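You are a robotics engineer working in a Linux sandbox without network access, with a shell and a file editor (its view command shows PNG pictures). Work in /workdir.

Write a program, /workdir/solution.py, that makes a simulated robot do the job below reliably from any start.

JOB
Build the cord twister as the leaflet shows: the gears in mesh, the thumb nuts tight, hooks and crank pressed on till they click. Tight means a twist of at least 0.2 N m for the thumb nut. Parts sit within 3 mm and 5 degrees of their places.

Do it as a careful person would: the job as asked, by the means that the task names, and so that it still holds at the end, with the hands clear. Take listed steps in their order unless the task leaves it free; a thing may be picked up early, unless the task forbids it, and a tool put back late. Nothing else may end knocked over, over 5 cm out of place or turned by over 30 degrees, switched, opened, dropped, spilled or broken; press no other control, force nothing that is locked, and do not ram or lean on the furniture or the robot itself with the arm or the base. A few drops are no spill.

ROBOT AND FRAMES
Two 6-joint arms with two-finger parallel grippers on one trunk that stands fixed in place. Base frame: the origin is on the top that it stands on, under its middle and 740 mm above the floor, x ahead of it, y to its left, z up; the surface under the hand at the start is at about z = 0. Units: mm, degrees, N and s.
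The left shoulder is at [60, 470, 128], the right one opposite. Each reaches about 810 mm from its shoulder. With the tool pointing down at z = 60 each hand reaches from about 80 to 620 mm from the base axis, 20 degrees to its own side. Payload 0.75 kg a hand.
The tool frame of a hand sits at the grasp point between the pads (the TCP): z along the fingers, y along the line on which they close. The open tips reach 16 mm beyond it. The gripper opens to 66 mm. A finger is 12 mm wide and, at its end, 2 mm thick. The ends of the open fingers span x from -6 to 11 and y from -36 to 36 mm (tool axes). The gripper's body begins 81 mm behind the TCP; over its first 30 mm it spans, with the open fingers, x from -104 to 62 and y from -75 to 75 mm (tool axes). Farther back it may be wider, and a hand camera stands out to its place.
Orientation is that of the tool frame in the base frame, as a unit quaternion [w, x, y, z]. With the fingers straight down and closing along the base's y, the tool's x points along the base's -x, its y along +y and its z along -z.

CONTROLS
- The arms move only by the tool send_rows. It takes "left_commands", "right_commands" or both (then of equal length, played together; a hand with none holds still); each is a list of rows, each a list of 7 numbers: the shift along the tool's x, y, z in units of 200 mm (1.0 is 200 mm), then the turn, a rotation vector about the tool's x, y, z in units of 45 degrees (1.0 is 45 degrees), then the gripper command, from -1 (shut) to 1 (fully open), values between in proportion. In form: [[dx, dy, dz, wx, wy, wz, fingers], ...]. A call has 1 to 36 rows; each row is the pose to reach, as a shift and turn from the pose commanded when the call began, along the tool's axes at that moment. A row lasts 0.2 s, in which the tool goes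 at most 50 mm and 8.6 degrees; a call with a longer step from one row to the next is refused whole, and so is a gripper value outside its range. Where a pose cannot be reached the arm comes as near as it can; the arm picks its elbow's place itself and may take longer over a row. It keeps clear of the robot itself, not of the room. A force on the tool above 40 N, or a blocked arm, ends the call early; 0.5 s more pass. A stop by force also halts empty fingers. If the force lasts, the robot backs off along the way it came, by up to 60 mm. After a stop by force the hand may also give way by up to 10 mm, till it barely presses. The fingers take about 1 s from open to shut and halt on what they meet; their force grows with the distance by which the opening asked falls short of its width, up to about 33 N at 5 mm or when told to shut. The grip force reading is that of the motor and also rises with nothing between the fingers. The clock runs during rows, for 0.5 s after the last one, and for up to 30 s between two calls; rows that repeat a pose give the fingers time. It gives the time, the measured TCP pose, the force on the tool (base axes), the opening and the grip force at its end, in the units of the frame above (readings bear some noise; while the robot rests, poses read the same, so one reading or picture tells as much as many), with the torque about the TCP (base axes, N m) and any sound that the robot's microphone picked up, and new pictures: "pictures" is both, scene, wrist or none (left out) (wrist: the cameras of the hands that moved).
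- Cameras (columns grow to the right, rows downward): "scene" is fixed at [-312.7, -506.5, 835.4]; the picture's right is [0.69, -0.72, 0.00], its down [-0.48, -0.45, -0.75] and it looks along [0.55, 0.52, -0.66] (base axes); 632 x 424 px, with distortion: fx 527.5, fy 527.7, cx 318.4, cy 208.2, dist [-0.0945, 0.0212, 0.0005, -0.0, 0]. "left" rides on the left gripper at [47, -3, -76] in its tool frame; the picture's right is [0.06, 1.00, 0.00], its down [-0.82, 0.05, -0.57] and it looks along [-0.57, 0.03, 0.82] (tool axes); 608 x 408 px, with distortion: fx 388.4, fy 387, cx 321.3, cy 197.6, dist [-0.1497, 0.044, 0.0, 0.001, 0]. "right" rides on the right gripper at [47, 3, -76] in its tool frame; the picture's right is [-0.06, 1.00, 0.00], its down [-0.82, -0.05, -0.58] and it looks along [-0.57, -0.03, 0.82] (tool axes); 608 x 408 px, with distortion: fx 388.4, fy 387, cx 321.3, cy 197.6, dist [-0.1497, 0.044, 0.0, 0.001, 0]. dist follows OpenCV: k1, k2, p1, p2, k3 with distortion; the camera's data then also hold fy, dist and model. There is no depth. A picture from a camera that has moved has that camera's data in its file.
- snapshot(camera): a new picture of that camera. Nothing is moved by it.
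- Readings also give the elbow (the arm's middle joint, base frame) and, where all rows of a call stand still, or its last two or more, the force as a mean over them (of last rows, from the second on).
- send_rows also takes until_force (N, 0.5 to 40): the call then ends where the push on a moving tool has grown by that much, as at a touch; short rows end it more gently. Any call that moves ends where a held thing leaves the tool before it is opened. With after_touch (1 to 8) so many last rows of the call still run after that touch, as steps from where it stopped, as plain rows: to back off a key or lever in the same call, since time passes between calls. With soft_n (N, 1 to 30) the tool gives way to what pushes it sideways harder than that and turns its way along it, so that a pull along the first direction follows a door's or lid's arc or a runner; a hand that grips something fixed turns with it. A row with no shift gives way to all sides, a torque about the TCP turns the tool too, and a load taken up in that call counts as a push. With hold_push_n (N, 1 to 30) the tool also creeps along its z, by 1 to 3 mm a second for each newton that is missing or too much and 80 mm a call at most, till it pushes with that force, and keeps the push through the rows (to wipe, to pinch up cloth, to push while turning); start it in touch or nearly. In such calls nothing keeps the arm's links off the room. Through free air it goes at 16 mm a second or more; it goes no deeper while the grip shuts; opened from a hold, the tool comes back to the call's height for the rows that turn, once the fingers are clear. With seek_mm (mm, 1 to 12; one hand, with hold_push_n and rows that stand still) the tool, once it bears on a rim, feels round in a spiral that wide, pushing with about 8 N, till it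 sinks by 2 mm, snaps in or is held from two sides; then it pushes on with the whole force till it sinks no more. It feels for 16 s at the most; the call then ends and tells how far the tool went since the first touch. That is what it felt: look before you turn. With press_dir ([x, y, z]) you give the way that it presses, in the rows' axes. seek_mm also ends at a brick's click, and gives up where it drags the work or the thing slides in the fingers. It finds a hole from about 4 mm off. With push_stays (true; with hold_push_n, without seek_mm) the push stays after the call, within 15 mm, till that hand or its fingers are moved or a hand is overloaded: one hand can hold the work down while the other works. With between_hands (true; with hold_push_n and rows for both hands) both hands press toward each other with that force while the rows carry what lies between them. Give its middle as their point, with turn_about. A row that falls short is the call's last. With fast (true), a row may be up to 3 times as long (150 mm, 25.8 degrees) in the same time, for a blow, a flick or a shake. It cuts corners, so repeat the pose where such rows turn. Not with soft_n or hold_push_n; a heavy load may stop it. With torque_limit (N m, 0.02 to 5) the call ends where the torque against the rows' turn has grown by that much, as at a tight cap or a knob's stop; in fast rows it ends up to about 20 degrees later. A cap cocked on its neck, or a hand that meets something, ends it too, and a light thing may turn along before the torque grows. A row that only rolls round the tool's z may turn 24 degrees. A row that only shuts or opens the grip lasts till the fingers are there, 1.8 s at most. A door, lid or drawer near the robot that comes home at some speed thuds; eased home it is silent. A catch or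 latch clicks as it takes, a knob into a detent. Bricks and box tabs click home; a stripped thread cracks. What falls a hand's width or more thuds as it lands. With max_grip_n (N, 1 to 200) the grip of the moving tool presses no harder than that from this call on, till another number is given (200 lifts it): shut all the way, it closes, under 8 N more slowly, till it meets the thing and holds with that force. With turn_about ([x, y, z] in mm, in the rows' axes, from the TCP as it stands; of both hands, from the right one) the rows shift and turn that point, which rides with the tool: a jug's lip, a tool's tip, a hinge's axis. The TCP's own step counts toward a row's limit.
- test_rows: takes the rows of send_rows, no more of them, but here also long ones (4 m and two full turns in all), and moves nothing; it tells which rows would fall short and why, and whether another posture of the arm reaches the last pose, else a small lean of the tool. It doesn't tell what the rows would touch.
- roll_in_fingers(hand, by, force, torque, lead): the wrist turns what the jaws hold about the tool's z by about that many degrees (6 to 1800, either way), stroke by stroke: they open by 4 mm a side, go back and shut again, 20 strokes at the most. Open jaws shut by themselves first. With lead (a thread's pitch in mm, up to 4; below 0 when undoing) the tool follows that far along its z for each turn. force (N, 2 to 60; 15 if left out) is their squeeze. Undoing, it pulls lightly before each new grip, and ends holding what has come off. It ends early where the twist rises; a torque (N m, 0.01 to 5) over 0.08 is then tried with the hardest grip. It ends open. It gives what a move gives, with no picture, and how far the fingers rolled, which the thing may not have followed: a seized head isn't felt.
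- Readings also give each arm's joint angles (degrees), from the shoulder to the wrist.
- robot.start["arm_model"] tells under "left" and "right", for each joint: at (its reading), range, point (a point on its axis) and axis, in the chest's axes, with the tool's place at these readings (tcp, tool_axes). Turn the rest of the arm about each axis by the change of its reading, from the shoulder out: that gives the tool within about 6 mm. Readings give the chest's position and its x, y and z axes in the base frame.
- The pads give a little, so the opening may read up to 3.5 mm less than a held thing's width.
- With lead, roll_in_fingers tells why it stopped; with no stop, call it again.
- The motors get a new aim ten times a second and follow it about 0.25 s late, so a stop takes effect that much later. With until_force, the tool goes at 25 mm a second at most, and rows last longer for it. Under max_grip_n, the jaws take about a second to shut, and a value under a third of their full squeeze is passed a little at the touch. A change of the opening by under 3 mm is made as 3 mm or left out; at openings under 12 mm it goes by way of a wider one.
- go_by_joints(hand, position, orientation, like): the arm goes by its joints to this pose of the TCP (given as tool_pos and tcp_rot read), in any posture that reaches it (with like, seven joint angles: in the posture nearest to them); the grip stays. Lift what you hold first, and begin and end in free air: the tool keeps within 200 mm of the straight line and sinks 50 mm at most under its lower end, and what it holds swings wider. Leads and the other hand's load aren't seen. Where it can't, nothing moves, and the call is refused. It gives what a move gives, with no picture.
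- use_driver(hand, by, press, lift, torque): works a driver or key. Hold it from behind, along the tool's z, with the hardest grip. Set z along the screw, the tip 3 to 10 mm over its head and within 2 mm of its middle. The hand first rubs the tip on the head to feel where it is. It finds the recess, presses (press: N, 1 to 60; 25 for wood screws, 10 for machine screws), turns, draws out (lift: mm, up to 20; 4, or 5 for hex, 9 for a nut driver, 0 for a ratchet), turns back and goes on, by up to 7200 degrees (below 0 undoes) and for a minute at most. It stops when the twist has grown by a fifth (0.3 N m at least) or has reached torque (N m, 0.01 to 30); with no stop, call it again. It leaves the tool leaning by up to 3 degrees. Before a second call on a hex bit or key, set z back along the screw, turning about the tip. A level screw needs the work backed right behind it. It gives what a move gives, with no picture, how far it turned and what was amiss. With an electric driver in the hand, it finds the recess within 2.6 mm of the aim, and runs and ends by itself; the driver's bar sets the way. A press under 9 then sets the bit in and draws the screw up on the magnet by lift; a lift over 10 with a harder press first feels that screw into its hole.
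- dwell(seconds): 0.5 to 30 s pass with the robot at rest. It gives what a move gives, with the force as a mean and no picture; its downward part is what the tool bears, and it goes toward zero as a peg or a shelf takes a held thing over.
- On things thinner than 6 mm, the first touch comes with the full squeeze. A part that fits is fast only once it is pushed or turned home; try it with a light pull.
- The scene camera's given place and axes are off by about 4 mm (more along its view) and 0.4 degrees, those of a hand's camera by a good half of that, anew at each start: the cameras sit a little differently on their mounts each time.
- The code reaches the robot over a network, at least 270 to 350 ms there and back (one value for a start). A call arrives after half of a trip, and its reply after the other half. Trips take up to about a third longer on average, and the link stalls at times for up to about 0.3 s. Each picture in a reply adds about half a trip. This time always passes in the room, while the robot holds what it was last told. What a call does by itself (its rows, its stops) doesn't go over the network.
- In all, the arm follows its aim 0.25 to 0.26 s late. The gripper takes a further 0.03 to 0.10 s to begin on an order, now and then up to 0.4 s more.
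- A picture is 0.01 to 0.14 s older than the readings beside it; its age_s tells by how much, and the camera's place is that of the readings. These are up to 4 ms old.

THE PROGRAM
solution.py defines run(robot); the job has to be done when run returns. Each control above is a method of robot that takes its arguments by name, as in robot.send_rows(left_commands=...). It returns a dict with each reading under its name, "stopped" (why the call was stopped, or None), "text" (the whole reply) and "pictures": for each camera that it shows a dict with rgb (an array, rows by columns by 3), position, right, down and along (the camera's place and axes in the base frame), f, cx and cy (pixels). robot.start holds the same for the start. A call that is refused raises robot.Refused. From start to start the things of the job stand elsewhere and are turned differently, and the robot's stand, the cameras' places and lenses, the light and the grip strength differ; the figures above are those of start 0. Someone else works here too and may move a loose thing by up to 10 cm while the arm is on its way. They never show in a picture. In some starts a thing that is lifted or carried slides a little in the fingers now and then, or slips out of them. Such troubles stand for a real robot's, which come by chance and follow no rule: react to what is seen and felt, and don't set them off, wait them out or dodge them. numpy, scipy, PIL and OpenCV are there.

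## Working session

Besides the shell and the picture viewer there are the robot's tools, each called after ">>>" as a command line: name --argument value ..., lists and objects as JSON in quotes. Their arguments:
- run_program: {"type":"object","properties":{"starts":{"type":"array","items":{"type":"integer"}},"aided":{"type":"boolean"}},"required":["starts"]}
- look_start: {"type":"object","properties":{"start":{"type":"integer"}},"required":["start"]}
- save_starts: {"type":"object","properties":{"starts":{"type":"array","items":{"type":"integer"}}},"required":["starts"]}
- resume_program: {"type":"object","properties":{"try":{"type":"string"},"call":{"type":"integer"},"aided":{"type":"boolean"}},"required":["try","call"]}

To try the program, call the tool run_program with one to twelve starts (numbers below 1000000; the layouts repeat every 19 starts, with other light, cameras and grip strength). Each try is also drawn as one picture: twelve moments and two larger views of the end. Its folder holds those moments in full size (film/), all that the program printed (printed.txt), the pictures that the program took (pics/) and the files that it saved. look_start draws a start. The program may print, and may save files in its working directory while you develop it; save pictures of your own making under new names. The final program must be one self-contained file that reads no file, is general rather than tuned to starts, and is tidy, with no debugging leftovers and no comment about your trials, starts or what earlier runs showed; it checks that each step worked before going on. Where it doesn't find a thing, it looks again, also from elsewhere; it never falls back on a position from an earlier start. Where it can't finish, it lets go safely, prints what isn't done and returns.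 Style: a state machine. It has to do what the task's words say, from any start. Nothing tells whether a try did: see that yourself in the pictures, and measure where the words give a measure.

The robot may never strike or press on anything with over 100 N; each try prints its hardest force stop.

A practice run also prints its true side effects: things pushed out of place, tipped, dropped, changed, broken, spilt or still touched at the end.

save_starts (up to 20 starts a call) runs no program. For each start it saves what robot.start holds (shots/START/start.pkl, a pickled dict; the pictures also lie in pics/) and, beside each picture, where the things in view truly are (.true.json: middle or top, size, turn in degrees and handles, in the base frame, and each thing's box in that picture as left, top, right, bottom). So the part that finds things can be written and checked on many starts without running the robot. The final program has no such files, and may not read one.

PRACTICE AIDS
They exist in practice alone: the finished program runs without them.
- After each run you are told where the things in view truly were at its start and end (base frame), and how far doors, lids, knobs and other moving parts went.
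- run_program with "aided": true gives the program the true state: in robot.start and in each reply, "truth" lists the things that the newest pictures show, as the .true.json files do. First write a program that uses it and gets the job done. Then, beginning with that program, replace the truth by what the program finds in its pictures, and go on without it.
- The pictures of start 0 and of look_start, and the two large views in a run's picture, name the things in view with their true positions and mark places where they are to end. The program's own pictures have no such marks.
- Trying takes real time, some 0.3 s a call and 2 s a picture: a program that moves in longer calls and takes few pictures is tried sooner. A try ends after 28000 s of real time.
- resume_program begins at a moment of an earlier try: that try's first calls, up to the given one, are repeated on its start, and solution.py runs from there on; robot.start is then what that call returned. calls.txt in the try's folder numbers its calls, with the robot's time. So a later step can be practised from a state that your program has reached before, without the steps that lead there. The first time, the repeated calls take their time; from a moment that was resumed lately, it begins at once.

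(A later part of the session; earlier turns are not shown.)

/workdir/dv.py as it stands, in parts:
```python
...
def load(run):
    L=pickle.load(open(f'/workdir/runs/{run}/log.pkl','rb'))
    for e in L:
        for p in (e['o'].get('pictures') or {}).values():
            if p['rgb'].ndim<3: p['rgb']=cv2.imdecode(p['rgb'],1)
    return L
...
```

```bash
cd /workdir && cat src/f_plan.py
```

```text
# ---------------------------------------------------------------------------
# Room for the hand: grips and ways that keep clear of everything known
# ---------------------------------------------------------------------------

HOME = {"left": np.array([270.0, 330.0, 0.0]), "right": np.array([270.0, -300.0, 0.0])}
PARKED = {"left": frame((260, 450, 200), DOWN), "right": frame((270, -420, 220), DOWN)}
FINGER_POINTS = np.array([(x, y, TIP_Z - up) for up in (0, 3, 6, 10, 15, 21, 28, 37, 47, 58)
                          for x in np.linspace(-1.9 - 0.245 * up, 8.1 + 0.21 * up, 4) for y in (0, 1.8 + 0.4 * up)])
BODY_POINTS = np.array([(x, y, -81) for x in np.linspace(-104, 62, 11) for y in np.linspace(-75, 75, 9)]
                       + [(x, y, z) for x in (-104, -20, 62) for y in (-75, 0, 75) for z in (-111,)]
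                       + [(x, y, -60) for x in (-26, 26) for y in (-62, -30, 30, 62)]
                       + [point for z in (-160, -230) for point in ring(58, z, 8)])


class Room:
    """A map of heights over the table, widened by a little and by more."""

    CORNER, SIZE = np.array([-250, -800]), (1100, 1700)

    def __init__(self, solids):
        heights = np.zeros(self.SIZE, np.float32)
        for solid in sorted(solids, key=lambda solid: solid.corners[:, 2].max()):
            polygon = cv2.convexHull(np.int32(np.round((solid.corners[:, :2] - self.CORNER)[:, ::-1])))
            cv2.fillConvexPoly(heights, polygon, float(solid.corners[:, 2].max()))
        self.tight = cv2.dilate(heights, np.ones((3, 3)))
        self.loose = cv2.dilate(heights, np.ones((13, 13)))

    def above(self, points, heights):
        cells = np.clip(np.round(points[:, :2] - self.CORNER).astype(int), 0, np.array(self.SIZE) - 1)
        return (points[:, 2] - heights[cells[:, 0], cells[:, 1]]).min()

    def free(self, thing, margin=14):
        """Whether there is bare table under and round a thing."""
        corners = corners_of(thing.solids)[:, :2] - self.CORNER
        low, high = np.int32(corners.min(0) - margin), np.int32(corners.max(0) + margin)
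        mask = np.zeros(high - low, np.uint8)
        polygon = cv2.convexHull(np.int32(corners - low)[:, ::-1].copy())
        cv2.fillConvexPoly(mask, polygon, 1)
        cv2.polylines(mask, [polygon], True, 1, 2 * margin)
        return not self.tight[low[0]:high[0], low[1]:high[1]][mask > 0].any()

    def clearance(self, pose, opening, loosely=False, load=()):
        """How far the hand, and the points of a load, are above what stands under them."""
        fingers = apply(pose, np.vstack([*pair(FINGER_POINTS, opening), *load]))
        return min(self.above(fingers, self.loose if loosely else self.tight),
                   self.above(apply(pose, BODY_POINTS), self.loose) - 4)


def strain(arm, pose):
    """How awkward a pose is for an arm: 0 well inside its joints' ranges, None outside."""
    joints = arm.solve(pose)
    if not within_limits(joints):
        return None
    spare = np.minimum(joints - JOINT_LOW, JOINT_HIGH - joints)
    return np.maximum(0, 1 - spare / (20, 10, 25, 40, 20, 25)).sum()


def raised(arm, pose, height):
    """The pose lifted to a height, drawn towards the arm's home as far as it takes to be reached."""
    lifted = shifted(pose, Z * max(0, height - pose[2, 3]))
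    inwards = unit((HOME[arm.side] - pose[:3, 3]) * (1, 1, 0))
    return next((shifted(lifted, inwards * way) for way in range(0, 160, 10)
                 if arm.reaches(shifted(lifted, inwards * way))), lifted)


def route(arm, goal, room, load=(), pace=30.0):
    """Joint readings of a way up, across and down to a goal."""
    start, best, best_gap = arm.pose, None, -np.inf
    if norm((goal - start)[:2, 3]) < 25 and norm(step_between(start, goal)[3:]) < 8:
        return arm.line(goal, pace=pace)
    for height, detour in itertools.product((125, 175, 230), ((0, 0), (0.6, 0), (0, 0.6), (0.6, 0.6), (1, 1))):
        ends = [raised(arm, start, height), raised(arm, goal, height)]
        vias = [shifted(end, (HOME[arm.side] - end[:3, 3]) * (share, share, 0)) for end, share in zip(ends, detour) if share]
        stops = [arm.solve(pose) for pose in (ends[0], *vias, ends[1])]
        if any(joints is None for joints in stops):
            continue
        across = [joints for legs in zip(stops, stops[1:]) for joints in arm.swing(*legs, pace)]
        poses = [true_pose(arm.side, joints, arm.errors) for joints in across]
        gaps = [min(room.clearance(pose, arm.opening, True, load), pose[2, 3] - 70) for pose in poses]
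        gap = min(gaps) - min(12, gaps[0], gaps[-1])
        if gap > best_gap:
            best, best_gap = arm.line(ends[0], start, pace) + across + arm.line(goal, ends[1], pace), gap
        if gap > -1:
            break
    if best is None or best_gap < -12:
        raise Trouble("no clear way for the arm")
    return best


# Where a part is held: its width there, the height in it that the fingertips stay above when it stands, and the
# point of it that is taken when it lies.
Hold = collections.namedtuple("Hold", "width floor point")
HOLDS = {
    "middle gear": Hold(24, 10.0, (0, 0, 16)), "crank gear": Hold(24, 10.0, (0, 0, 16)),
    "small gear": Hold(20, 10.0, (0, 0, 16)), "sleeve": Hold(16, 12.0, (0, 0, 16)), "cover": Hold(20, 7.0, (0, 0, 12)),
    "nut": Hold(26, 4.0, (0, 0, 8)), "hook": Hold(16, 3.0, (0, 0, 8.5)), "crank": Hold(16, 25.0, (29.9, 0, 35)),
}
TIPS = np.array([(-1.9, 0, TIP_Z), (8.1, 0, TIP_Z)])


def pad_of(kind):
    return np.array([0.0 if kind == "nut" else PAD_X, 0, 12.5])


def grip_on(thing, yaw, pitch, rise=0.0):
    """The tool pose that holds a thing. The yaw of a lying one counts from its bore's direction."""
    hold, pad = HOLDS[thing.kind], pad_of(thing.kind)
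    if thing.upright:
        rotation = hand_turn(yaw, pitch)
        dip = -((TIPS - pad) @ rotation.T)[:, 2].min()
        point = apply(thing.pose, (*hold.point[:2], hold.floor + dip))
    else:
        rotation = hand_turn(heading(thing.pose[:, 2]) + yaw, pitch)
        point = apply(thing.pose, hold.point)
    return frame(point + Z * rise - rotation @ pad, rotation)


def grip_choices(thing):
    """Ways to take a thing, as (cost, yaw, pitch, rise)."""
    if thing.upright:
        return [(abs(pitch) / 12, yaw, pitch, 0.0) for pitch in (0, 15, -15, 30, -30) for yaw in range(0, 360, 15)]
    return [(abs(pitch) / 25 + rise / 2, yaw, pitch, rise) for yaw in (0, 180) for pitch in (0, 20, -20, 35, -35)
            for rise in (0, 2.5, 5)] + [(3 + abs(pitch - 50) / 10, 180, pitch, 0.0) for pitch in (50, 46, 54)]


def fitness(arm, pose, room, width, lift=45):
    """The cost of having the open hand at a pose and the opening to use there, or None if it cannot be there."""
    cost = strain(arm, pose)
    if cost is None or not arm.reaches(shifted(pose, Z * lift)):
        return None
    for penalty, opening, loosely in ((0, width + 14, True), (1, width + 14, False), (2, width + 7, False)):
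        if room.clearance(pose, opening, loosely) > 0.4:
            return cost + penalty, opening
    return None
```

```bash
cd /workdir && cat src/g_job.py; cat dev/devhead.py dev/e4.py dev/e2.py
```

```text
# ---------------------------------------------------------------------------
# The job, as a state machine
# ---------------------------------------------------------------------------

# A step of the leaflet: the part, its place on the base, the height at which its bore meets the pin, and its seat.
Step = collections.namedtuple("Step", "kind place entry seat")
STEPS = ([Step("middle gear", MIDDLE_PIN, PIN_TOP, WASHER_TOP), Step("crank gear", CRANK_PIN, PIN_TOP, WASHER_TOP)]
         + [Step("small gear", pin, PIN_TOP, WASHER_TOP) for pin in SMALL_PINS]
         + [Step("sleeve", post, POST_TOP, PLATE_TOP) for post in POSTS]
         + [Step("cover", MIDDLE_PIN, POST_TOP, COVER_FOOT)]
         + [Step("nut", post, POST_TOP, COVER_TOP) for post in POSTS]
         + [Step("hook", pin, SHAFT_TOP, SHAFT_SHOULDER) for pin in SMALL_PINS]
         + [Step("crank", CRANK_PIN, SHAFT_TOP, SHAFT_SHOULDER)])
TEETH = {"middle gear": 24, "crank gear": 24, "small gear": 12}

# Where the hands look from (x, y, yaw), and how they view the base (distance, yaw, angle from the vertical).
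LOOKOUTS = {"left": [(300, 560, 0), (300, 380, 0), (300, 200, 0), (300, 40, 0), (330, 60, -170), (330, 200, -170),
                     (330, 380, -170), (340, 540, 165), (230, 300, 90), (400, 380, 90), (400, 500, -90),
                     (400, 230, -90), (200, 350, -90)],
            "right": [(300, -230, 0), (300, -60, 0), (330, -60, 170), (330, -230, 170), (170, -280, 90), (420, -280, 90)]}
BASE_VIEWS = {"left": [(400, -50, 45), (260, -40, 30), (240, -50, 60), (260, 40, 30), (250, 90, 20), (260, -10, 10),
                       (260, -120, 10), (240, -170, 25), (300, -90, 40)],
              "right": [(300, 70, 40), (400, 60, 45), (450, 90, 50), (380, 30, 40), (280, 70, 55), (380, 110, 50)]}


def viewpoint(target, distance, yaw, slant):
    """The tool pose from which the hand's camera looks at a target."""
    rotation = hand_turn(yaw, slant - 35)
    return frame(np.asarray(target, float) - rotation @ (distance * np.array([-0.57, 0, 0.82]) + (47, 0, -76)), rotation)


class Job:
    def __init__(self, robot):
        self.robot = robot
        self.left, self.right = Arm(robot, "left"), Arm(robot, "right")
        self.arm = self.left
        self.base = self.leaflet = self.part = self.in_hand = None
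        self.shots, self.things, self.built = [], [], []

    # What is known of the table

    @property
    def step(self):
        return STEPS[len(self.built)]

    def fixed(self):
        solids = list(ROBOT)
        if self.base is not None:
            solids += [solid.moved(self.base) for solid in BASE + self.mounted()]
        for y in (-100, 150, 400) if self.leaflet is None else (None,):
            solids += [solid.moved(flat((485, y, 0)) if y else self.leaflet) for solid in LEAFLET]
        return solids

    def mounted(self):
        """The solids of the parts that are built in, in the base's frame."""
        return [solid for thing in self.built for solid in thing.solids]

    def room(self):
        return Room(self.fixed() + [solid for thing in self.things if thing is not self.part for solid in thing.solids])

    def load(self):
        if self.in_hand is None:
            return []
        corners = corners_of(SHAPES[self.part.kind])
        if self.part.kind == "cover":
            corners = np.linspace(*np.linspace(corners[[0, 4]], corners[[2, 6]], 12, axis=1), 16).reshape(-1, 3)
        return [apply(self.in_hand, corners)]

    # Moves

    def use(self, arm):
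        """Make this the working arm, with the other one out of its way."""
        for other in (self.left, self.right):
            if other is not arm and norm((other.pose - PARKED[other.side])[:3, 3]) > 30:
                other.follow(route(other, PARKED[other.side], self.room()))
        self.arm = arm

    def travel(self, goal, picture=False):
        pace = 35.0 if self.in_hand is None else 22.0
        self.arm.follow(route(self.arm, goal, self.room(), self.load(), pace), picture)

    def view_from(self, poses):
        """Take a picture from each of the poses that the working arm can get to."""
        room, shots = self.room(), []
        for pose in poses:
            if self.arm.reaches(pose) and pose[2, 3] > 90 and room.clearance(pose, WIDE, True) > 15:
                self.arm.opening = WIDE
                self.travel(pose, picture=True)
                shots.append(self.arm.look())
        return shots

    def descend(self, goal, heights=(10, 4, 0)):
        """Come down to a pose in short moves, each of which takes out what the last one left."""
        for height in heights:
            self.arm.go(shifted(goal, Z * height), pace=12)
        self.arm.settle(shifted(goal, Z * heights[-1]))

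    # States: each returns the next one

    def survey(self):
        sightings = []
        for arm in (self.left, self.right):
            self.use(arm)
            self.shots += self.view_from(frame((x, y, 190), hand_turn(yaw)) for x, y, yaw in LOOKOUTS[arm.side])
            if self.base is None:
                fits = [fit for fit in map(find_base, self.shots) if fit]
                if not fits:
                    raise Trouble("the base is not to be seen")
                self.base = max(fits, key=lambda fit: fit.count).pose
                self.base = flat(self.base[:3, 3] * (1, 1, 0), heading(self.base[:, 0]))
            self.shots += self.view_from(viewpoint(self.base[:3, 3] + Z * 10, *view) for view in BASE_VIEWS[arm.side])
        for shot in self.shots:
            fit = find_base(shot)
            if fit and norm((fit.pose - self.base)[:3, 3]) < 60:
                sightings.append((shot, inv(shot.tool) @ fit.pose, fit.evidence))
        self.base = calibrate([self.left, self.right], sightings, self.base)
        for shot in self.shots:
            shot.refresh()
        self.leaflet = find_leaflet(self.shots, [solid.moved(self.base) for solid in BASE])
        wanted = collections.Counter([step.kind for step in STEPS] + ["peg board", "roll"])
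        self.things = find_things(self.shots, wanted, self.fixed())
        return self.choose

    def choose(self):
        if len(self.built) == len(STEPS):
            return None
        parts = [thing for thing in self.things if thing.kind == self.step.kind]
        if not parts:
            raise Trouble(f"no {self.step.kind} is to be seen")
        self.part = min(parts, key=lambda thing: norm(thing.middle - HOME["left"]))
        return self.plan

    def seats(self):
        """The poses that the part of this step may have on the base, in the base's frame."""
        step = self.step
        yaws = np.arange(0, 360, 15.0)
        if step.kind == "cover":
            yaws = [0.0]
        elif step.kind in TEETH and self.built:
            contact, pitch = heading(step.place - MIDDLE_PIN), 360 / TEETH[step.kind]
            lead = (heading(self.built[0].pose[:, 0]) - contact) / 15
            yaws = contact + 180 + pitch * (0.5 - lead + np.arange(TEETH[step.kind]))
        return [flat((*step.place, step.seat), yaw) for yaw in yaws]

    def placing(self, in_hand, room):
        """The cost, the seat and the opening of the best way to build the part in from this hold, or None."""
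        ways = []
        for seat in self.seats():
            tool = self.base @ seat @ inv(in_hand)
            fit = tilt_of(tool) > 134 and fitness(self.left, tool, room, HOLDS[self.part.kind].width, 60)
            if fit:
                ways.append((fit[0] + abs(self.left.solve(tool)[5]) / 400, seat, fit[1]))
        return min(ways, key=lambda way: way[0], default=None)

    def grips(self, arm, thing, room):
        """The ways in which an arm can take a thing, as (cost, choice, opening), the best first."""
        ways = []
        for cost, *choice in grip_choices(thing):
            tool = grip_on(thing, *choice)
            fit = fitness(arm, tool, room, HOLDS[thing.kind].width)
            if fit:
                ways.append((cost + fit[0] + abs(arm.solve(tool)[5]) / 400, choice, fit[1]))
        return sorted(ways, key=lambda way: way[0])

    def final_grip(self, thing, room):
        """The best grip of the left hand on a thing from which it can be built in, or None."""
        for cost, choice, opening in self.grips(self.left, thing, room):
            in_hand = inv(grip_on(thing, *choice)) @ thing.pose
            if thing.kind == "nut" and choice[1]:
                continue
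            if self.placing(in_hand, room):
                return cost, choice, opening
        return None

    def plan(self):
        room = self.room()
        grip = self.final_grip(self.part, room)
        if grip:
            self.choice, self.opening, self.goal = grip[1], grip[2], None
            self.use(self.left)
            return self.locate
        spots = [np.array([x, y, 0.0]) for x in range(110, 400, 25) for y in range(-80, 480, 25)]
        spots.sort(key=lambda spot: norm(spot - (240, 330, 0)))
        ways = [(arm, self.grips(arm, self.part, room)[:12]) for arm in (self.left, self.right)]
        rest = self.part.pose.copy()
        rest[:3, 3] -= self.part.middle * (1, 1, 0) + Z * corners_of(self.part.solids)[:, 2].min()
        outline = apply(rest, np.vstack([corners_of(SHAPES[self.part.kind])]))
        for final, spot in itertools.product((True, False), spots):
            for yaw in range(0, 360, 30):
                moved = Thing(self.part.kind, flat(spot, yaw) @ rest)
                if not room.free(moved):
                    continue
                for arm, grips in ways:
                    for _, choice, opening in grips:
                        tool = moved.pose @ inv(self.part.pose) @ grip_on(self.part, *choice)
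                        if (final or arm is self.right) and fitness(arm, tool, room, HOLDS[moved.kind].width):
                            if self.final_grip(moved, room) if final else self.grips(self.left, moved, room):
                                self.choice, self.opening, self.goal = choice, opening, moved.pose
                                self.use(arm)
                                return self.locate
                            break
        raise Trouble(f"the {self.part.kind} cannot be taken")

    def relook(self, shots, reach):
        others = [solid for thing in self.things if thing is not self.part and norm(thing.middle - self.part.middle) < 150
                  for solid in thing.solids]
        kind, pose = self.part.kind, self.part.pose
        about = frame(self.part.middle)
        turns = np.arange(0, 360 / TEETH[kind], 90 / TEETH[kind]) if kind in TEETH else (0,) if self.part.upright else (-12, -6, 0, 6, 12)
        thing = identify(kind, shots, [about @ flat((0, 0, 0), angle) @ inv(about) @ pose for angle in turns], reach, others)
        self.note("relook", shots, thing)
        if thing.score < LOOKS[kind].support:
            raise Trouble(f"the {kind} is not where it was")
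        self.part.pose = thing.pose

    def locate(self):
        arm = self.arm
        arm.opening = WIDE
        self.travel(shifted(grip_on(self.part, *self.choice), Z * 55), picture=True)
        self.shots = [arm.look()]
        self.relook(self.shots, 10)
        return self.grasp

    def grasp(self):
        arm, part = self.arm, self.part
        arm.opening = self.opening
        arm.go(shifted(grip_on(part, *self.choice), Z * 36))
        arm.go(shifted(grip_on(part, *self.choice), Z * 12), picture=True)
        self.relook([*self.shots, arm.look()], 3)
        self.descend(grip_on(part, *self.choice), (5, 0))
        tool = arm.pose
        arm.grip(SHUT)
        self.note("gripped", arm.gap)
        if not -4.5 < arm.gap - HOLDS[part.kind].width < 2:
            raise Trouble(f"the {part.kind} is not in the fingers")
        self.in_hand = inv(tool) @ part.pose
        self.in_hand[1, 3] -= apply(self.in_hand, HOLDS[part.kind].point)[1]
        arm.go(shifted(tool, Z * 40), pace=12, picture=True)
        self.measure_hold(arm.look())
        return self.carry if self.goal is None else self.put_down

    def measure_hold(self, shot):
        kind = self.part.kind
        spread = spread_of(self.in_hand, (1, 0.4, 1, 1, 3, 2), apply(inv(self.in_hand), pad_of(kind)))
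        fit = Fit([shot], SHAPES[kind], shot.tool @ self.in_hand, spread, (8, 5, 3, 2))
        self.note("hold", shot, fit, self.in_hand)
        if fit.support > 0.4:
            self.in_hand = inv(shot.tool) @ fit.pose

    def measure_base(self, shot, spread=(1, 1, 0.7, 0.15, 0.15, 0.4)):
        held = [] if self.in_hand is None else [solid.moved(shot.tool @ self.in_hand) for solid in SHAPES[self.part.kind]]
        others = held + [solid.moved(self.base) for solid in self.mounted()]
        fit = Fit([shot], BASE, self.base, spread, (6, 3, 2), others)
        self.note("base", shot, fit, others)
        return fit.pose if fit.support > 0.5 and fit.count > 30 else self.base

    def put_down(self):
        arm, part = self.arm, self.part
        self.travel(shifted(self.goal @ inv(self.in_hand), Z * 30), picture=True)
        self.measure_hold(arm.look())
        tool = self.goal @ inv(self.in_hand)
        arm.go(shifted(tool, Z * 4), pace=10)
        arm.go(shifted(tool, -Z * 0.7), pace=4)
        part.pose = shifted(self.goal, (arm.pose - tool)[:3, 3] * (1, 1, 0))
        self.let_go(self.opening)
        return self.plan

    def let_go(self, opening):
        self.arm.grip(opening)
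        self.in_hand = None
        self.arm.go(shifted(self.arm.pose, Z * 45), pace=15)

    def carry(self):
        arm, step = self.arm, self.step
        way = self.placing(self.in_hand, self.room())
        if not way:
            raise Trouble(f"the {step.kind} cannot be set in from this hold")
        _, self.seat, self.opening = way
        self.travel(self.tool_at(self.base, step.entry + 22), picture=True)
        self.measure_hold(arm.look())
        self.local_base = self.measure_base(arm.look())
        return self.insert

    def tool_at(self, base, height):
        """The tool pose that has the part over its seat at this height."""
        return base @ shifted(self.seat, Z * (height - self.step.seat)) @ inv(self.in_hand)

    def part_place(self):
        return (inv(self.local_base) @ self.arm.pose @ self.in_hand)[:3, 3] - (*self.step.place, 0)

    def insert(self):
        arm, step = self.arm, self.step
        self.descend(self.tool_at(self.local_base, step.entry + 1.5))
        self.note("over", self.part_place())
        for height in (step.entry - 4, step.seat + 3, step.seat - 1):
            arm.go(self.tool_at(self.local_base, height), pace=6)
            self.note("down", height, self.part_place())
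        self.let_go(self.opening)
        return self.check

    def check(self):
        step = self.step
        self.arm.opening = WIDE
        shot = self.view_from([viewpoint(self.base[:3, 3] + Z * 10, 230, heading(self.base[:3, 3] - SHOULDER["left"]), 25)])[0]
        self.things.remove(self.part)
        self.built.append(Thing(step.kind, self.seat))
        base = self.measure_base(shot, (3, 3, 0.7, 0.15, 0.15, 2))
        self.base = flat(base[:3, 3] * (1, 1, 0), heading(base[:, 0]))
        for thing in self.built:
            if thing.kind in TEETH or thing is self.built[-1]:
                others = [solid.moved(base) for other in self.built if other is not thing for solid in other.solids]
                turns = np.arange(0, 360 / TEETH[thing.kind], 90 / TEETH[thing.kind]) if thing.kind in TEETH else (0,)
                pose, _ = scan([shot], SHAPES[thing.kind], [base @ thing.pose @ flat((0, 0, 0), angle) for angle in turns], 0.8, others)
                fit = Fit([shot], SHAPES[thing.kind], pose, (0.4, 0.4, 3, 1, 1, 4), (4, 3, 2), others)
                self.note("built", shot, fit, thing, base)
                thing.pose = flat(thing.pose[:3, 3], heading((inv(base) @ fit.pose)[:, 0]))
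        self.part = None
        return self.choose

    def note(self, *words):
        pass
import pickle as _pickle, time as _time, traceback as _tb, copy as _copy
np.set_printoptions(suppress=True, linewidth=200, precision=2)


class Rec:
    def __init__(s, r):
        s.r = r; s.start = r.start; s.log = [dict(name='start', args={}, o=r.start)]; s.Refused = r.Refused

    def __getattr__(s, n):
        def f(**k):
            o = getattr(s.r, n)(**k); s.log.append(dict(name=n, args=k, o=o)); return o
        return f

    def save(s):
        log = []
        for e in s.log:
            o = dict(e['o'])
            if o.get('pictures'): o['pictures'] = {k: dict(p, rgb=cv2.imencode('.png', p['rgb'])[1]) for k, p in o['pictures'].items()}
            log.append(dict(e, o=o))
        _pickle.dump(log, open('log.pkl', 'wb'))


def _overlay(v, solids, pose, others=(), crop=None, scale=1, text=''):
    im = np.clip(v.image, 0, 255).astype(np.uint8)
    if scale != 1: im = cv2.resize(im, None, fx=scale, fy=scale, interpolation=cv2.INTER_CUBIC)
    P = outline(v, solids, pose, others)[0]
    for u in v.pixels(apply(pose, P)): cv2.circle(im, tuple(int(x) for x in ((u + 0.5) * scale - 0.5) * 16), 8, (0, 255, 255), -1, cv2.LINE_AA, 4)
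    im = im[::-1, ::-1].copy(); cv2.putText(im, str(text), (3, 14), 0, 0.45, (255, 0, 255), 1)
    return im


class Dev(Job):
    out = None; count = 0; quiet = False
    def say(s, *w):
        t = ' '.join(str(x) for x in w); n = len(s.robot.log) - 1
        Dev.out.write('%d %s\n' % (n + s.offset, t)); Dev.out.flush()

    def pic(s, im):
        Dev.count += 1
        cv2.imwrite('n%03d.jpg' % Dev.count, im[..., ::-1], [1, 88]); return 'n%03d' % Dev.count

    def note(s, what, *w):
        if what == 'relook':
            shots, t = w; d = step_between(s.part.pose, t.pose)
            s.say(' relook', t.kind, '%.2f' % t.score, t.middle, 'moved', t.middle - s.part.middle, 'tilt %.1f' % tilt_of(t.pose), s.pic(_overlay(shots[-1], SHAPES[t.kind], t.pose, text='relook %.2f' % t.score)))
        elif what == 'hold':
            shot, f, old = w; new = inv(shot.tool) @ f.pose; c = frame(apply(inv(old), pad_of(s.part.kind)))
            s.say(' hold %.2f n%d' % (f.support, f.count), step_between(old @ c, new @ c), 'sd', np.sqrt(np.diag(f.doubt)), 'gap', s.arm.gap, s.pic(_overlay(shot, SHAPES[s.part.kind], f.pose, text='hold %.2f' % f.support)))
        elif what == 'base':
            shot, f, others = w
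            s.say(' base %.2f n%d' % (f.support, f.count), f.step, s.pic(_overlay(shot, BASE, f.pose, others, text='base %.2f' % f.support)))
        elif what == 'built':
            shot, f, t, base = w
            s.say(' built', t.kind, '%.2f n%d' % (f.support, f.count), step_between(t.pose, inv(base) @ f.pose))
        else:
            s.say(' ' + what, *w)

    def dump(s, name):
        d = dict(s.__dict__); d.pop('robot'); d['shots'] = []
        arms = {}
        for k in ('left', 'right'):
            a = dict(d.pop(k).__dict__); a.pop('robot'); a.pop('reply'); arms[k] = a
        d['arm'] = s.arm.side
        enc = lambda t: None if t is None else dict(t.__dict__)
        d['part'] = s.things.index(s.part) if s.part in s.things else None
        d['things'] = [enc(t) for t in s.things]; d['built'] = [enc(t) for t in s.built]
        d = {k: v for k, v in d.items() if not callable(v)}
        _pickle.dump((d, arms, name), open('state_%d.pkl' % (len(s.robot.log) - 1 + s.offset), 'wb'))
        o = [e['o'] for e in s.robot.log if 'left_tool_pos' in e['o']][-1]
        print(len(s.robot.log) - 1 + s.offset, o['time'], *o['left_tool_pos'], *o['right_tool_pos'], file=open('sigs.txt', 'a'))

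    @classmethod
    def load_state(cls, robot, path):
        d, arms, name = _pickle.load(open(path, 'rb')); s = cls.__new__(cls); s.__dict__.update(d); s.robot = robot
        for k in arms:
            a = Arm.__new__(Arm); a.__dict__.update(arms[k]); a.robot = robot; a.read(dict(robot.start, pictures={})); setattr(s, k, a)
        def dec(x):
            t = Thing.__new__(Thing); t.__dict__.update(x); return t
        s.arm = getattr(s, d['arm']); s.things = [dec(x) for x in d['things']]; s.built = [dec(x) for x in d['built']]
        s.part = None if d['part'] is None else s.things[d['part']]
        s.offset = int(path.split('_')[-1].split('.')[0])
        return s, getattr(s, name)


def _find_state(o):
    import glob
    sig = np.r_[o['time'], o['left_tool_pos'], o['right_tool_pos']]; best = []
    for f in sorted(glob.glob('/workdir/runs/*/sigs.txt')):
        for l in open(f):
            v = np.array(l.split(), float); best.append((norm((v[1:] - sig) * np.r_[0.02, np.ones(6)]), f.replace('sigs.txt', 'state_%d.pkl' % v[0])))
    d, f = min(best); print('resume', f[14:], round(d, 2)); return f


def drive(robot, resume=None, stop=lambda job, state: False, then=None):
    robot = Rec(robot); Dev.out = open('notes.txt', 'w')
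    try:
        if robot.start['time'] > 0: job, state = Dev.load_state(robot, _find_state(robot.start)); state = getattr(job, resume) if resume else state
        else:
            job = Dev(robot); job.offset = 0; state = job.survey
        while state and not stop(job, state.__name__):
            job.dump(state.__name__); t0 = _time.process_time()
            job.say(state.__name__.upper(), job.arm.side, job.part.kind if job.part else '', 't=%.0f' % robot.log[-1]['o'].get('time', 0))
            name = state.__name__; state = state()
            if name == 'survey': job.say(' things', [(t.kind, t.middle.round().tolist(), round(float(t.score), 2)) for t in job.things], job.left.errors, job.right.errors)
            if name == 'plan': job.say(' choice', job.arm.side, job.choice, job.opening, None if job.goal is None else job.goal[:3, 3], 'cpu %.1f' % (_time.process_time() - t0))
        if state: job.dump(state.__name__)
        if then: then(job)
        print('built', len(job.built), 'calls', len(robot.log))
    except Exception:
        print(_tb.format_exc()[-600:]); Dev.out.write(_tb.format_exc())
    finally:
        robot.save(); Dev.out.close()
def tr(job, name): return [(t['centre'], t['tilt'], t['yaw']) for t in job.arm.reply.get('truth', []) if t['name'] == name]
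def then(job):
    arm, step = job.arm, job.step
    job.descend(job.tool_at(job.local_base, step.entry + 1.5))
    job.note("over", job.part_place())
    for height in (step.entry - 2, step.entry - 4, step.entry - 6):
        arm.go(job.tool_at(job.local_base, height), pace=6, picture=True)
        job.note("down", height, job.part_place(), arm.reply['left_ft_force'], tr(job, 'thumb nut'))
    for k in range(3):
        o = arm.read(job.robot.roll_in_fingers(hand='left', by=360 * (1 + k), lead=1.0, torque=0.35)); job.say(o['text'].split('right_tool_pos')[0], o['text'].split('chest axes')[1], o['stopped'])
        arm.read(job.robot.snapshot(camera='left')); job.say(tr(job, 'thumb nut'), job.part_place(), job.pic(_overlay(arm.look(), SHAPES['nut'], arm.pose @ job.in_hand)))
def run(robot):
    drive(robot, stop=lambda job, state: len(job.built) == 9 and state == 'insert', then=then)
def run(robot):
    drive(robot, stop=lambda job, state: len(job.built) == 8)
```

```bash
cd /workdir && ls; ls runs runs/017_start3 tmp | head -120; cat dv.py; cat tmp/n.py tmp/v.py; cat runs/017_start3/notes.txt | cut -c1-260
```

```text
__pycache__
build.py
core.py
dev
devlib.py
dv.py
pics
runs
shots
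solution.py
src
start0
tmp
vis0.py
runs:
002_start1
003_start0
004_start0
004_start19
004_start38
005_start0
006_start10
006_start14
006_start18
006_start3
006_start9
007_start14
007_start3
007_start9
008_start3
008_start9
009_start3
009_start9
010_start3
011_start3
012_start3
013_start3
014_start0
014_start1
014_start2
014_start4
014_start5
014_start6
014_start7
014_start8
015_start3
016_start3
017_start3

runs/017_start3:
calls.txt
film
film.png
log.pkl
n001.jpg
n002.jpg
n003.jpg
n004.jpg
n005.jpg
n006.jpg
n007.jpg
n008.jpg
n009.jpg
n010.jpg
n011.jpg
notes.txt
pics
printed.txt
sigs.txt
solution.py
state_227.pkl
state_228.pkl
state_234.pkl
state_236.pkl
state_244.pkl
state_246.pkl
state_247.pkl
state_254.pkl
state_255.pkl

tmp:
a.png
b.png
ba.pkl
ba.py
cal.pkl
cal.py
cal.txt
cal2.py
cmp.py
det.py
det14.png
det2.py
det3.png
det_14.pkl
det_3.pkl
fr.py
fr2.py
g.py
id.py
kin.py
kin2.py
lag.py
lay.py
layouts.pkl
n.py
o1
o2
parts.py
parts2.py
parts3.py
ps.txt
s10.pkl
s14.pkl
s18.pkl
s3.pkl
s9.pkl
scenes0.png
scenes1.png
sheet.py
v.py
x.py
import sys,pickle,json,glob,time
sys.path.insert(0,'/workdir')
from core import *
import core
from PIL import Image
np.set_printoptions(suppress=True,linewidth=200,precision=2)
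def given(p):
    R=np.array([p['right'],p['down'],p['along']]).T;u,_,v=np.linalg.svd(R);return frame(p['position'],u@v)
def tool(o,h):
    q=o[h+'_tcp_rot'];return frame(o[h+'_tool_pos'],Rotation.from_quat([*q[1:],q[0]]).as_matrix())
def load(run):
    L=pickle.load(open(f'/workdir/runs/{run}/log.pkl','rb'))
    for e in L:
        for p in (e['o'].get('pictures') or {}).values():
            if p['rgb'].ndim<3: p['rgb']=cv2.imdecode(p['rgb'],1)
    return L
def sheet(ims,out='/workdir/tmp/a.png',cols=3,scale=1):
    ims=[cv2.resize(i,None,fx=scale,fy=scale,interpolation=cv2.INTER_CUBIC if scale>1 else cv2.INTER_AREA) if scale!=1 else i for i in ims]
    H=max(i.shape[0] for i in ims);W=max(i.shape[1] for i in ims)
    ims=[np.pad(i,((0,H-i.shape[0]),(0,W-i.shape[1]),(0,0))) for i in ims]
    while len(ims)%cols: ims.append(ims[0]*0)
    Image.fromarray(np.vstack([np.hstack(ims[i:i+cols]) for i in range(0,len(ims),cols)])).save(out)
def lab(im,t):
    im=np.ascontiguousarray(im);cv2.putText(im,str(t),(3,14),0,0.45,(255,0,255),1);return im
def overlay(v,solids,pose,others=(),crop=None,scale=2,text='',gain=1):
    im=np.clip(v.image*gain,0,255).astype(np.uint8);im=cv2.resize(im,None,fx=scale,fy=scale,interpolation=cv2.INTER_CUBIC if scale>1 else cv2.INTER_AREA)
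    P,n,pa,w=outline(v,solids,pose,others);uv=v.pixels(apply(pose,P))
    for u in uv: cv2.circle(im,tuple(np.int32(((u+0.5)*scale-0.5)*16)),8,(0,255,255),-1,cv2.LINE_AA,4)
    if crop:
        c=v.pixels(apply(pose,np.vstack([s.corners for s in solids])));c=(c.min(0)+c.max(0))/2*scale;k=int(crop*scale/2)
        im=np.pad(im,((k,k),(k,k),(0,0)));c=np.clip(np.int32(c),0,[im.shape[1]-2*k,im.shape[0]-2*k]);im=im[c[1]:c[1]+2*k,c[0]:c[0]+2*k]
    return lab(im[::-1,::-1].copy(),text)
from scipy.spatial import cKDTree
def shapefit(items,build,g,gprior,reaches=(6,4,3,2,2),verbose=True):
    """items: [views, guess, spread, extra]; build(g,extra)->solids"""
    g=np.array(g,float);g0=g.copy();gp=np.array(gprior,float);poses=[it[1] for it in items]
    for k,reach in enumerate(reaches):
        S=np.diag(1/gp**2);b=(g-g0)/gp**2;rs=[];fits=[]
        for it in items:
            f=Fit(it[0],build(g,it[3]),it[1],it[2],reaches=(20,12,8,5,3,2) if len(it)<5 else it[4]);fits.append(f)
            A=[];B=[];r=[]
            for v in it[0]:
                P,n,pa,w=outline(v,build(g,it[3]),f.pose);uv=v.pixels(apply(f.pose,P));off,ok=find_edges(v,uv,n,pa,reach);P,n,uv,off=P[ok],n[ok],uv[ok],off[ok]
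                A.append(np.array([((v.pixels(apply(f.pose@frame(e[:3],turn(e[3:])),P))-uv)*n).sum(1)/0.01 for e in np.eye(6)*0.01]).T);r.append(-off);Bs=[]
                for e in np.eye(len(g))*0.05:
                    P2,n2,_,_=outline(v,build(g+e,it[3]),f.pose);u2=v.pixels(apply(f.pose,P2));d,j=cKDTree(u2).query(uv)
                    Bs.append(np.where((d<1)&((n2[j]*n).sum(1)>0.97),((u2[j]-uv)*n).sum(1),0)/0.05)
                B.append(np.array(Bs).T)
            A,B,r=np.vstack(A),np.vstack(B),np.concatenate(r);w=1/(1+(r/max(reach/3,.6))**2);rs.append(r);A=A*w[:,None];B=B*w[:,None];r=r*w
            Pi=np.diag(1/np.array(it[2],float)**2);Hi=np.linalg.inv(A.T@A+Pi);S+=B.T@B-B.T@A@Hi@A.T@B;b+=B.T@r-B.T@A@Hi@(A.T@r+Pi@f.step)
        g=g-np.linalg.solve(S,b)
    if verbose: print(g,'+-',np.sqrt(np.diag(np.linalg.inv(S))),'med',np.median(abs(np.concatenate(rs))).round(2),'support',np.array([f.support for f in fits]))
    return g,fits

class Fake:
    def __init__(s,start): s.start=start
def shots006(st):
    """calibrated shots of an exploration run"""
    sys.path.insert(0,'/workdir/tmp');from cal import find_base
    L=load(f'006_start{st}');r=Fake(L[0]['o']);arms=[Arm(r,'left'),Arm(r,'right')];S=[];sight=[];B=None
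    for i,e in enumerate(L):
        if not e.get('tag') or not e['o'].get('pictures'): continue
        a=arms[e['h']=='right'];a.read(e['o']);s=a.look();s.i=i;s.tag=e['tag'];s.truth=e['o'].get('truth',[]);S.append(s)
        if s.tag=='base':
            f=find_base(s)
            if f and f.support>.7: sight.append((s,inv(s.tool)@f.pose,f.evidence));B=f.pose
    B=calibrate(arms,sight,B)
    for s in S: s.refresh()
    return arms,S,B
from dv import *
run=sys.argv[1];run=sorted(glob.glob('runs/*'))[-1][5:] if run=='last' else run
ims=[cv2.imread(f'runs/{run}/n{int(i):03d}.jpg')[...,::-1] for i in sys.argv[2:]]
sheet(ims,cols=2 if len(ims)<5 else 3,scale=1 if len(ims)<5 else 0.8)
from dv import *
run=sys.argv[1];L=load(run);ims=[]
for i in sys.argv[2:]:
    for k,p in L[int(i)]['o']['pictures'].items():
        if int(i) or k=='scene': ims.append(lab(p['rgb'].copy() if k=='scene' else p['rgb'][::-1,::-1].copy(),i))
sheet(ims,cols=2 if len(ims)<5 else 3,scale=1 if len(ims)<5 else 0.8)
227 CHOOSE left  t=529
227 PLAN left cover t=529
227  choice left [285, 15, 0.0] 34 None cpu 0.1
227 LOCATE left cover t=529
228  relook cover 1.00 [ 192.75 -158.84    9.92] moved [-1.08 -0.7  -2.54] tilt 0.4 n001
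228 GRASP left cover t=533
230  relook cover 1.00 [ 192.78 -158.88   10.12] moved [ 0.03 -0.03  0.2 ] tilt 0.5 n002
233  gripped 18.9
234  hold 0.99 n99 [-0.87  0.1  -0.93 -0.08 -0.28 -0.22] sd [0.05 0.06 0.05 0.12 0.11 0.13] gap 18.9 n003
234 CARRY left cover t=542
236  hold 1.00 n103 [ 0.49  0.02  1.56 -0.02  4.14  0.14] sd [0.05 0.06 0.05 0.11 0.11 0.12] gap 18.9 n004
236  base 0.14 n23 [ 0.64  0.29 -0.14  0.    0.02  0.14] n005
236 INSERT left cover t=554
239  over [ 0.38  0.34 59.34]
240  down 53.3 [-0.14 -0.07 53.44]
241  down 39.0 [ 0.44 -0.04 40.73]
242  down 35.0 [ 0.22 -0.22 39.73]
244 CHECK left cover t=566
246  base 0.32 n58 [-0.05 -0.07 -0.2   0.   -0.    0.04] n006
246  built middle gear 0.54 n65 [-0.08  0.01 -0.34  0.2  -0.57 -0.08]
246  built crank gear 0.05 n13 [-0.09  0.05 -0.96 -0.16 -0.37  0.  ]
246  built small gear 0.35 n26 [ 0.01 -0.08 -0.3  -0.09 -0.22 -2.24]
246  built small gear 0.16 n18 [ 0.02 -0.04 -0.46  0.11  0.14 -0.01]
246  built small gear 0.13 n13 [-0.03  0.01 -1.12  0.01  0.02  0.03]
246  built cover 0.97 n220 [ 0.26  0.32  3.81 -0.26 -1.48  0.3 ]
246 CHOOSE left  t=576
246 PLAN left nut t=576
246  choice left [330, 0, 0.0] 40 None cpu 0.1
246 LOCATE left nut t=576
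247  relook nut 0.87 [288.   353.6    6.09] moved [ 0.34 -0.36 -1.96] tilt 0.1 n007
247 GRASP left nut t=579
249  relook nut 0.90 [288.25 353.59   6.45] moved [ 0.25 -0.    0.36] tilt 0.2 n008
253  gripped 24.6
254  hold 0.96 n68 [-1.62  0.12 -0.07 -0.05  1.16 -0.07] sd [0.27 0.19 0.29 1.26 1.68 1.78] gap 24.6 n009
254 CARRY left nut t=589
255  hold 0.94 n67 [-0.08  0.01  0.07 -0.01  0.82  0.05] sd [0.27 0.2  0.3  1.24 1.61 1.74] gap 24.6 n010
255  base 0.53 n63 [ 0.23 -0.12 -0.39 -0.03 -0.03 -0.15] n011
261  over [ 0.23  0.37 57.46]
262  down 55.3 [ 0.31 -0.05 56.66] [-1.5, -0.7, 1.6] [([263.0, 229.0, 65.0], 2, 163.0), ([387.0, 255.0, 7.0], 0, 79.0)]
263  down 53.3 [ 0.3   0.24 54.87] [-0.2, -2.0, 2.4] [([263.0, 229.0, 63.0], 2, 163.0), ([387.0, 255.0, 7.0], 0, 79.0)]
264  down 51.3 [ 0.44  0.4  51.76] [-0.2, -1.3, 2.6] [([263.0, 229.0, 60.0], 2, 163.0), ([387.0, 255.0, 7.0], 0, 79.0)]
265 time: 667.7
left_tool_pos: [261.3, 228.0, 70.4]
left_tcp_rot: [0.007, 0.842, 0.539, -0.013]
left_ft_force: [1.3, -0.3, 0.5]
left_mean force: [1.59, -1.29, 0.73]
left_torque: [-0.08, 0.0, -0.02]
left_finger_gap: 65.6
left_grip_force: 0.0
left_joint angles: [49.3, -0.3, 0.0, 122.1, 1.8, 57.7, -66.6]
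left_elbow: [98.1, 426.1, 428.0]
 : [[1.0, 0.0, 0.0], [0.0, 1.0, 0.0], [0.0, 0.0, 1.0]]
fingers rolled: 275.0
strokes: 6 None
Traceback (most recent call last):
  File "solution.py", line 1480, in drive
    if then: then(job)
             ~~~~^^^^^
  File "solution.py", line 1497, in then
    arm.read(job.robot.snapshot(camera='left')); job.say(tr(job, 'thumb nut'), job.part_place(), job.pic(_overlay(arm.look(), SHAPES['nut'], arm.pose @ job.in_hand)))
    ~~~~~~~~^^^^^^^^^^^^^^^^^^^^^^^^^^^^^^^^^^^
  File "solution.py", line 566, in read
    w, x, y, z = reply[self.side + "_tcp_rot"]
                 ~~~~~^^^^^^^^^^^^^^^^^^^^^^^^
KeyError: 'left_tcp_rot'
```

View /workdir/start0/pics/000_scene.png

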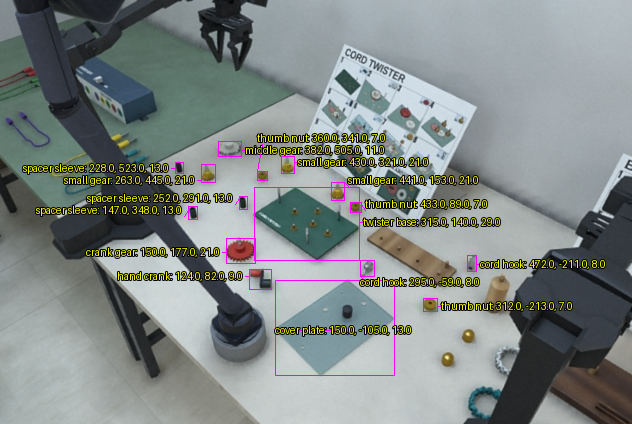

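```bash
cd /workdir && cat runs/017_start3/printed.txt | tail -40 | cut -c1-1500; python3 - <<'E'
from dv import *
L=load('017_start3')
for i,e in enumerate(L):
    o=e['o']
    t=[(x['name'],x['centre'],x['tilt'],x['yaw'],x.get('foot_top_z')) for x in o.get('truth',[]) if x['name'] in('cover plate','spacer sleeve','thumb nut','small gear','crank gear')]
    if i in (17,19,28,37,38,39): print(i+227,e['name'],o.get('left_ft_force'),t)
for i in range(9,19): print(i+227,L[i]['o'].get('left_ft_force'),L[i]['o'].get('left_tool_pos'),L[i]['o'].get('left_torque'),L[i]['o'].get('sound'))
E
python3 tmp/n.py 017_start3 4 6 10 11
```

```text
resume 015_start3/state_227.pkl 0.0
Traceback (most recent call last):
  File "solution.py", line 1480, in drive
    if then: then(job)
             ~~~~^^^^^
  File "solution.py", line 1497, in then
    arm.read(job.robot.snapshot(camera='left')); job.say(tr(job, 'thumb nut'), job.part_place(), job.pic(_overlay(arm.look(), SHAPES['nut'], arm.pose @ job.in_hand)))
    ~~~~~~~~^^^^^^^^^^^^^^^^^^^^^^^^^^^^^^^^^^^
  File "solution.py", line 566, in read
    w, x, y, z = reply[self.side + "_tcp_rot"]
                 ~~~~~^^^^^^^^^^^^^^^^^^^^^^^^
KeyError: 'left_tcp_rot'

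244 send_rows [-0.2, -0.3, -4.0] [('crank gear', [269.0, 175.0, 34.0], 0, 27.0, [13.0, 55.0]), ('small gear', [311.0, 142.0, 34.0], 0, 140.0, [13.0, 55.0]), ('spacer sleeve', [226.0, 77.0, 24.0], 0, -100.0, [11.0, 36.0]), ('small gear', [233.0, 134.0, 34.0], 0, 110.0, [13.0, 55.0]), ('spacer sleeve', [264.0, 228.0, 24.0], 0, -80.0, [11.0, 36.0]), ('small gear', [279.0, 70.0, 34.0], 0, 49.0, [13.0, 55.0]), ('spacer sleeve', [329.0, 87.0, 24.0], 0, 4.0, [11.0, 36.0]), ('cover plate', [272.0, 148.0, 52.0], 2, -84.0, [36.0, 68.0]), ('thumb nut', [286.0, 354.0, 7.0], 0, -171.0, [0.0, 13.0]), ('thumb nut', [387.0, 255.0, 7.0], 0, 79.0, [0.0, 13.0]), ('thumb nut', [122.0, 27.0, 7.0], 0, -167.0, [0.0, 13.0])]
246 send_rows [4.5, -5.3, 0.1] [('crank gear', [269.0, 175.0, 34.0], 0, 27.0, [13.0, 55.0]), ('small gear', [311.0, 142.0, 34.0], 0, 140.0, [13.0, 55.0]), ('spacer sleeve', [226.0, 77.0, 24.0], 0, -100.0, [11.0, 36.0]), ('small gear', [233.0, 134.0, 34.0], 0, 110.0, [13.0, 55.0]), ('spacer sleeve', [264.0, 228.0, 24.0], 0, -80.0, [11.0, 36.0]), ('small gear', [279.0, 70.0, 34.0], 0, 49.0, [13.0, 55.0]), ('spacer sleeve', [329.0, 87.0, 24.0], 0, 4.0, [11.0, 36.0]), ('cover plate', [272.0, 148.0, 52.0], 2, -84.0, [36.0, 68.0]), ('thumb nut', [286.0, 354.0, 7.0], 0, -171.0, [0.0, 13.0]), ('thumb nut', [387.0, 255.0, 7.0], 0, 79.0, [0.0, 13.0])]
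255 send_rows [0.7, 0.7, 3.2] [('crank gear', [269.0, 175.0, 34.0], 0, 27.0, [13.0, 55.0]), ('small gear', [311.0, 142.0, 34.0], 0, 140.0, [13.0, 55.0]), ('spacer sleeve', [226.0, 77.0, 24.0], 0, -100.0, [11.0, 36.0]), ('small gear', [233.0, 134.0, 34.0], 0, 110.0, [13.0, 55.0]), ('spacer sleeve', [264.0, 228.0, 24.0], 0, -80.0, [11.0, 36.0]), ('small gear', [279.0, 70.0, 34.0], 0, 49.0, [13.0, 55.0]), ('spacer sleeve', [329.0, 87.0, 24.0], 0, 4.0, [11.0, 36.0]), ('cover plate', [272.0, 148.0, 52.0], 2, -84.0, [36.0, 68.0]), ('thumb nut', [263.0, 228.0, 89.0], 2, 162.0, [82.0, 96.0]), ('thumb nut', [387.0, 255.0, 7.0], 0, 79.0, [0.0, 13.0])]
264 send_rows [-0.2, -1.3, 2.6] [('crank gear', [269.0, 175.0, 34.0], 0, 27.0, [13.0, 55.0]), ('small gear', [311.0, 142.0, 34.0], 0, 140.0, [13.0, 55.0]), ('spacer sleeve', [226.0, 77.0, 24.0], 0, -100.0, [11.0, 36.0]), ('small gear', [233.0, 134.0, 34.0], 0, 110.0, [13.0, 55.0]), ('spacer sleeve', [264.0, 228.0, 24.0], 0, -80.0, [11.0, 36.0]), ('small gear', [279.0, 70.0, 34.0], 0, 49.0, [13.0, 55.0]), ('spacer sleeve', [329.0, 87.0, 24.0], 0, 4.0, [11.0, 36.0]), ('cover plate', [272.0, 148.0, 52.0], 2, -84.0, [36.0, 68.0]), ('thumb nut', [263.0, 229.0, 60.0], 2, 163.0, [52.0, 67.0]), ('thumb nut', [387.0, 255.0, 7.0], 0, 79.0, [0.0, 13.0])]
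265 roll_in_fingers [1.3, -0.3, 0.5] [('crank gear', [268.0, 176.0, 34.0], 0, 27.0, [13.0, 55.0]), ('small gear', [311.0, 142.0, 34.0], 0, 140.0, [13.0, 55.0]), ('spacer sleeve', [226.0, 77.0, 24.0], 0, -100.0, [11.0, 36.0]), ('small gear', [233.0, 134.0, 34.0], 0, 110.0, [13.0, 55.0]), ('spacer sleeve', [264.0, 228.0, 24.0], 1, -80.0, [11.0, 37.0]), ('small gear', [279.0, 70.0, 34.0], 0, 49.0, [13.0, 55.0]), ('spacer sleeve', [329.0, 87.0, 24.0], 0, 4.0, [11.0, 36.0]), ('cover plate', [272.0, 148.0, 52.0], 2, -84.0, [36.0, 68.0]), ('thumb nut', [264.0, 228.0, 53.0], 0, -138.0, [47.0, 60.0]), ('thumb nut', [387.0, 255.0, 7.0], 0, 79.0, [0.0, 13.0])]
266 snapshot None [('crank gear', [268.0, 176.0, 34.0], 0, 27.0, [13.0, 55.0]), ('small gear', [311.0, 142.0, 34.0], 0, 140.0, [13.0, 55.0]), ('spacer sleeve', [226.0, 77.0, 24.0], 0, -100.0, [11.0, 36.0]), ('small gear', [233.0, 134.0, 34.0], 0, 110.0, [13.0, 55.0]), ('spacer sleeve', [264.0, 228.0, 24.0], 1, -80.0, [11.0, 37.0]), ('small gear', [279.0, 70.0, 34.0], 0, 49.0, [13.0, 55.0]), ('spacer sleeve', [329.0, 87.0, 24.0], 0, 4.0, [11.0, 36.0]), ('cover plate', [272.0, 148.0, 52.0], 2, -84.0, [36.0, 68.0]), ('thumb nut', [264.0, 228.0, 53.0], 0, -138.0, [47.0, 60.0]), ('thumb nut', [387.0, 255.0, 7.0], 0, 79.0, [0.0, 13.0]), ('thumb nut', [122.0, 27.0, 7.0], 0, -167.0, [0.0, 13.0])]
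236 [0.2, -0.4, 0.9] [275.2, 117.5, 106.2] [0.06, -0.01, 0.05] None
237 [-5.5, 6.8, -2.9] [276.2, 117.9, 96.4] [-0.08, -0.11, 0.06] None
238 [-0.2, -1.1, 0.8] [275.7, 118.6, 90.4] [0.06, -0.01, 0.02] None
239 [-4.3, 4.4, -1.5] [277.0, 117.5, 87.1] [0.06, -0.05, 0.02] None
240 [0.2, 1.0, 0.5] [276.5, 118.0, 81.2] [-0.02, 0.06, -0.11] None
241 [1.5, -0.2, 6.3] [276.7, 117.3, 68.5] [-0.12, 0.12, 0.05] None
242 [1.9, 0.5, 12.8] [276.5, 117.5, 67.5] [-0.16, 0.28, 0.08] None
243 [-0.9, 2.5, -0.9] [276.8, 117.7, 67.5] [-0.09, 0.0, 0.05] None
244 [-0.2, -0.3, -4.0] [276.4, 118.3, 106.0] [-0.12, 0.0, -0.04] None
245 [4.9, -5.7, 0.2] [237.5, 193.4, 137.2] [0.02, 0.05, -0.05] None
```

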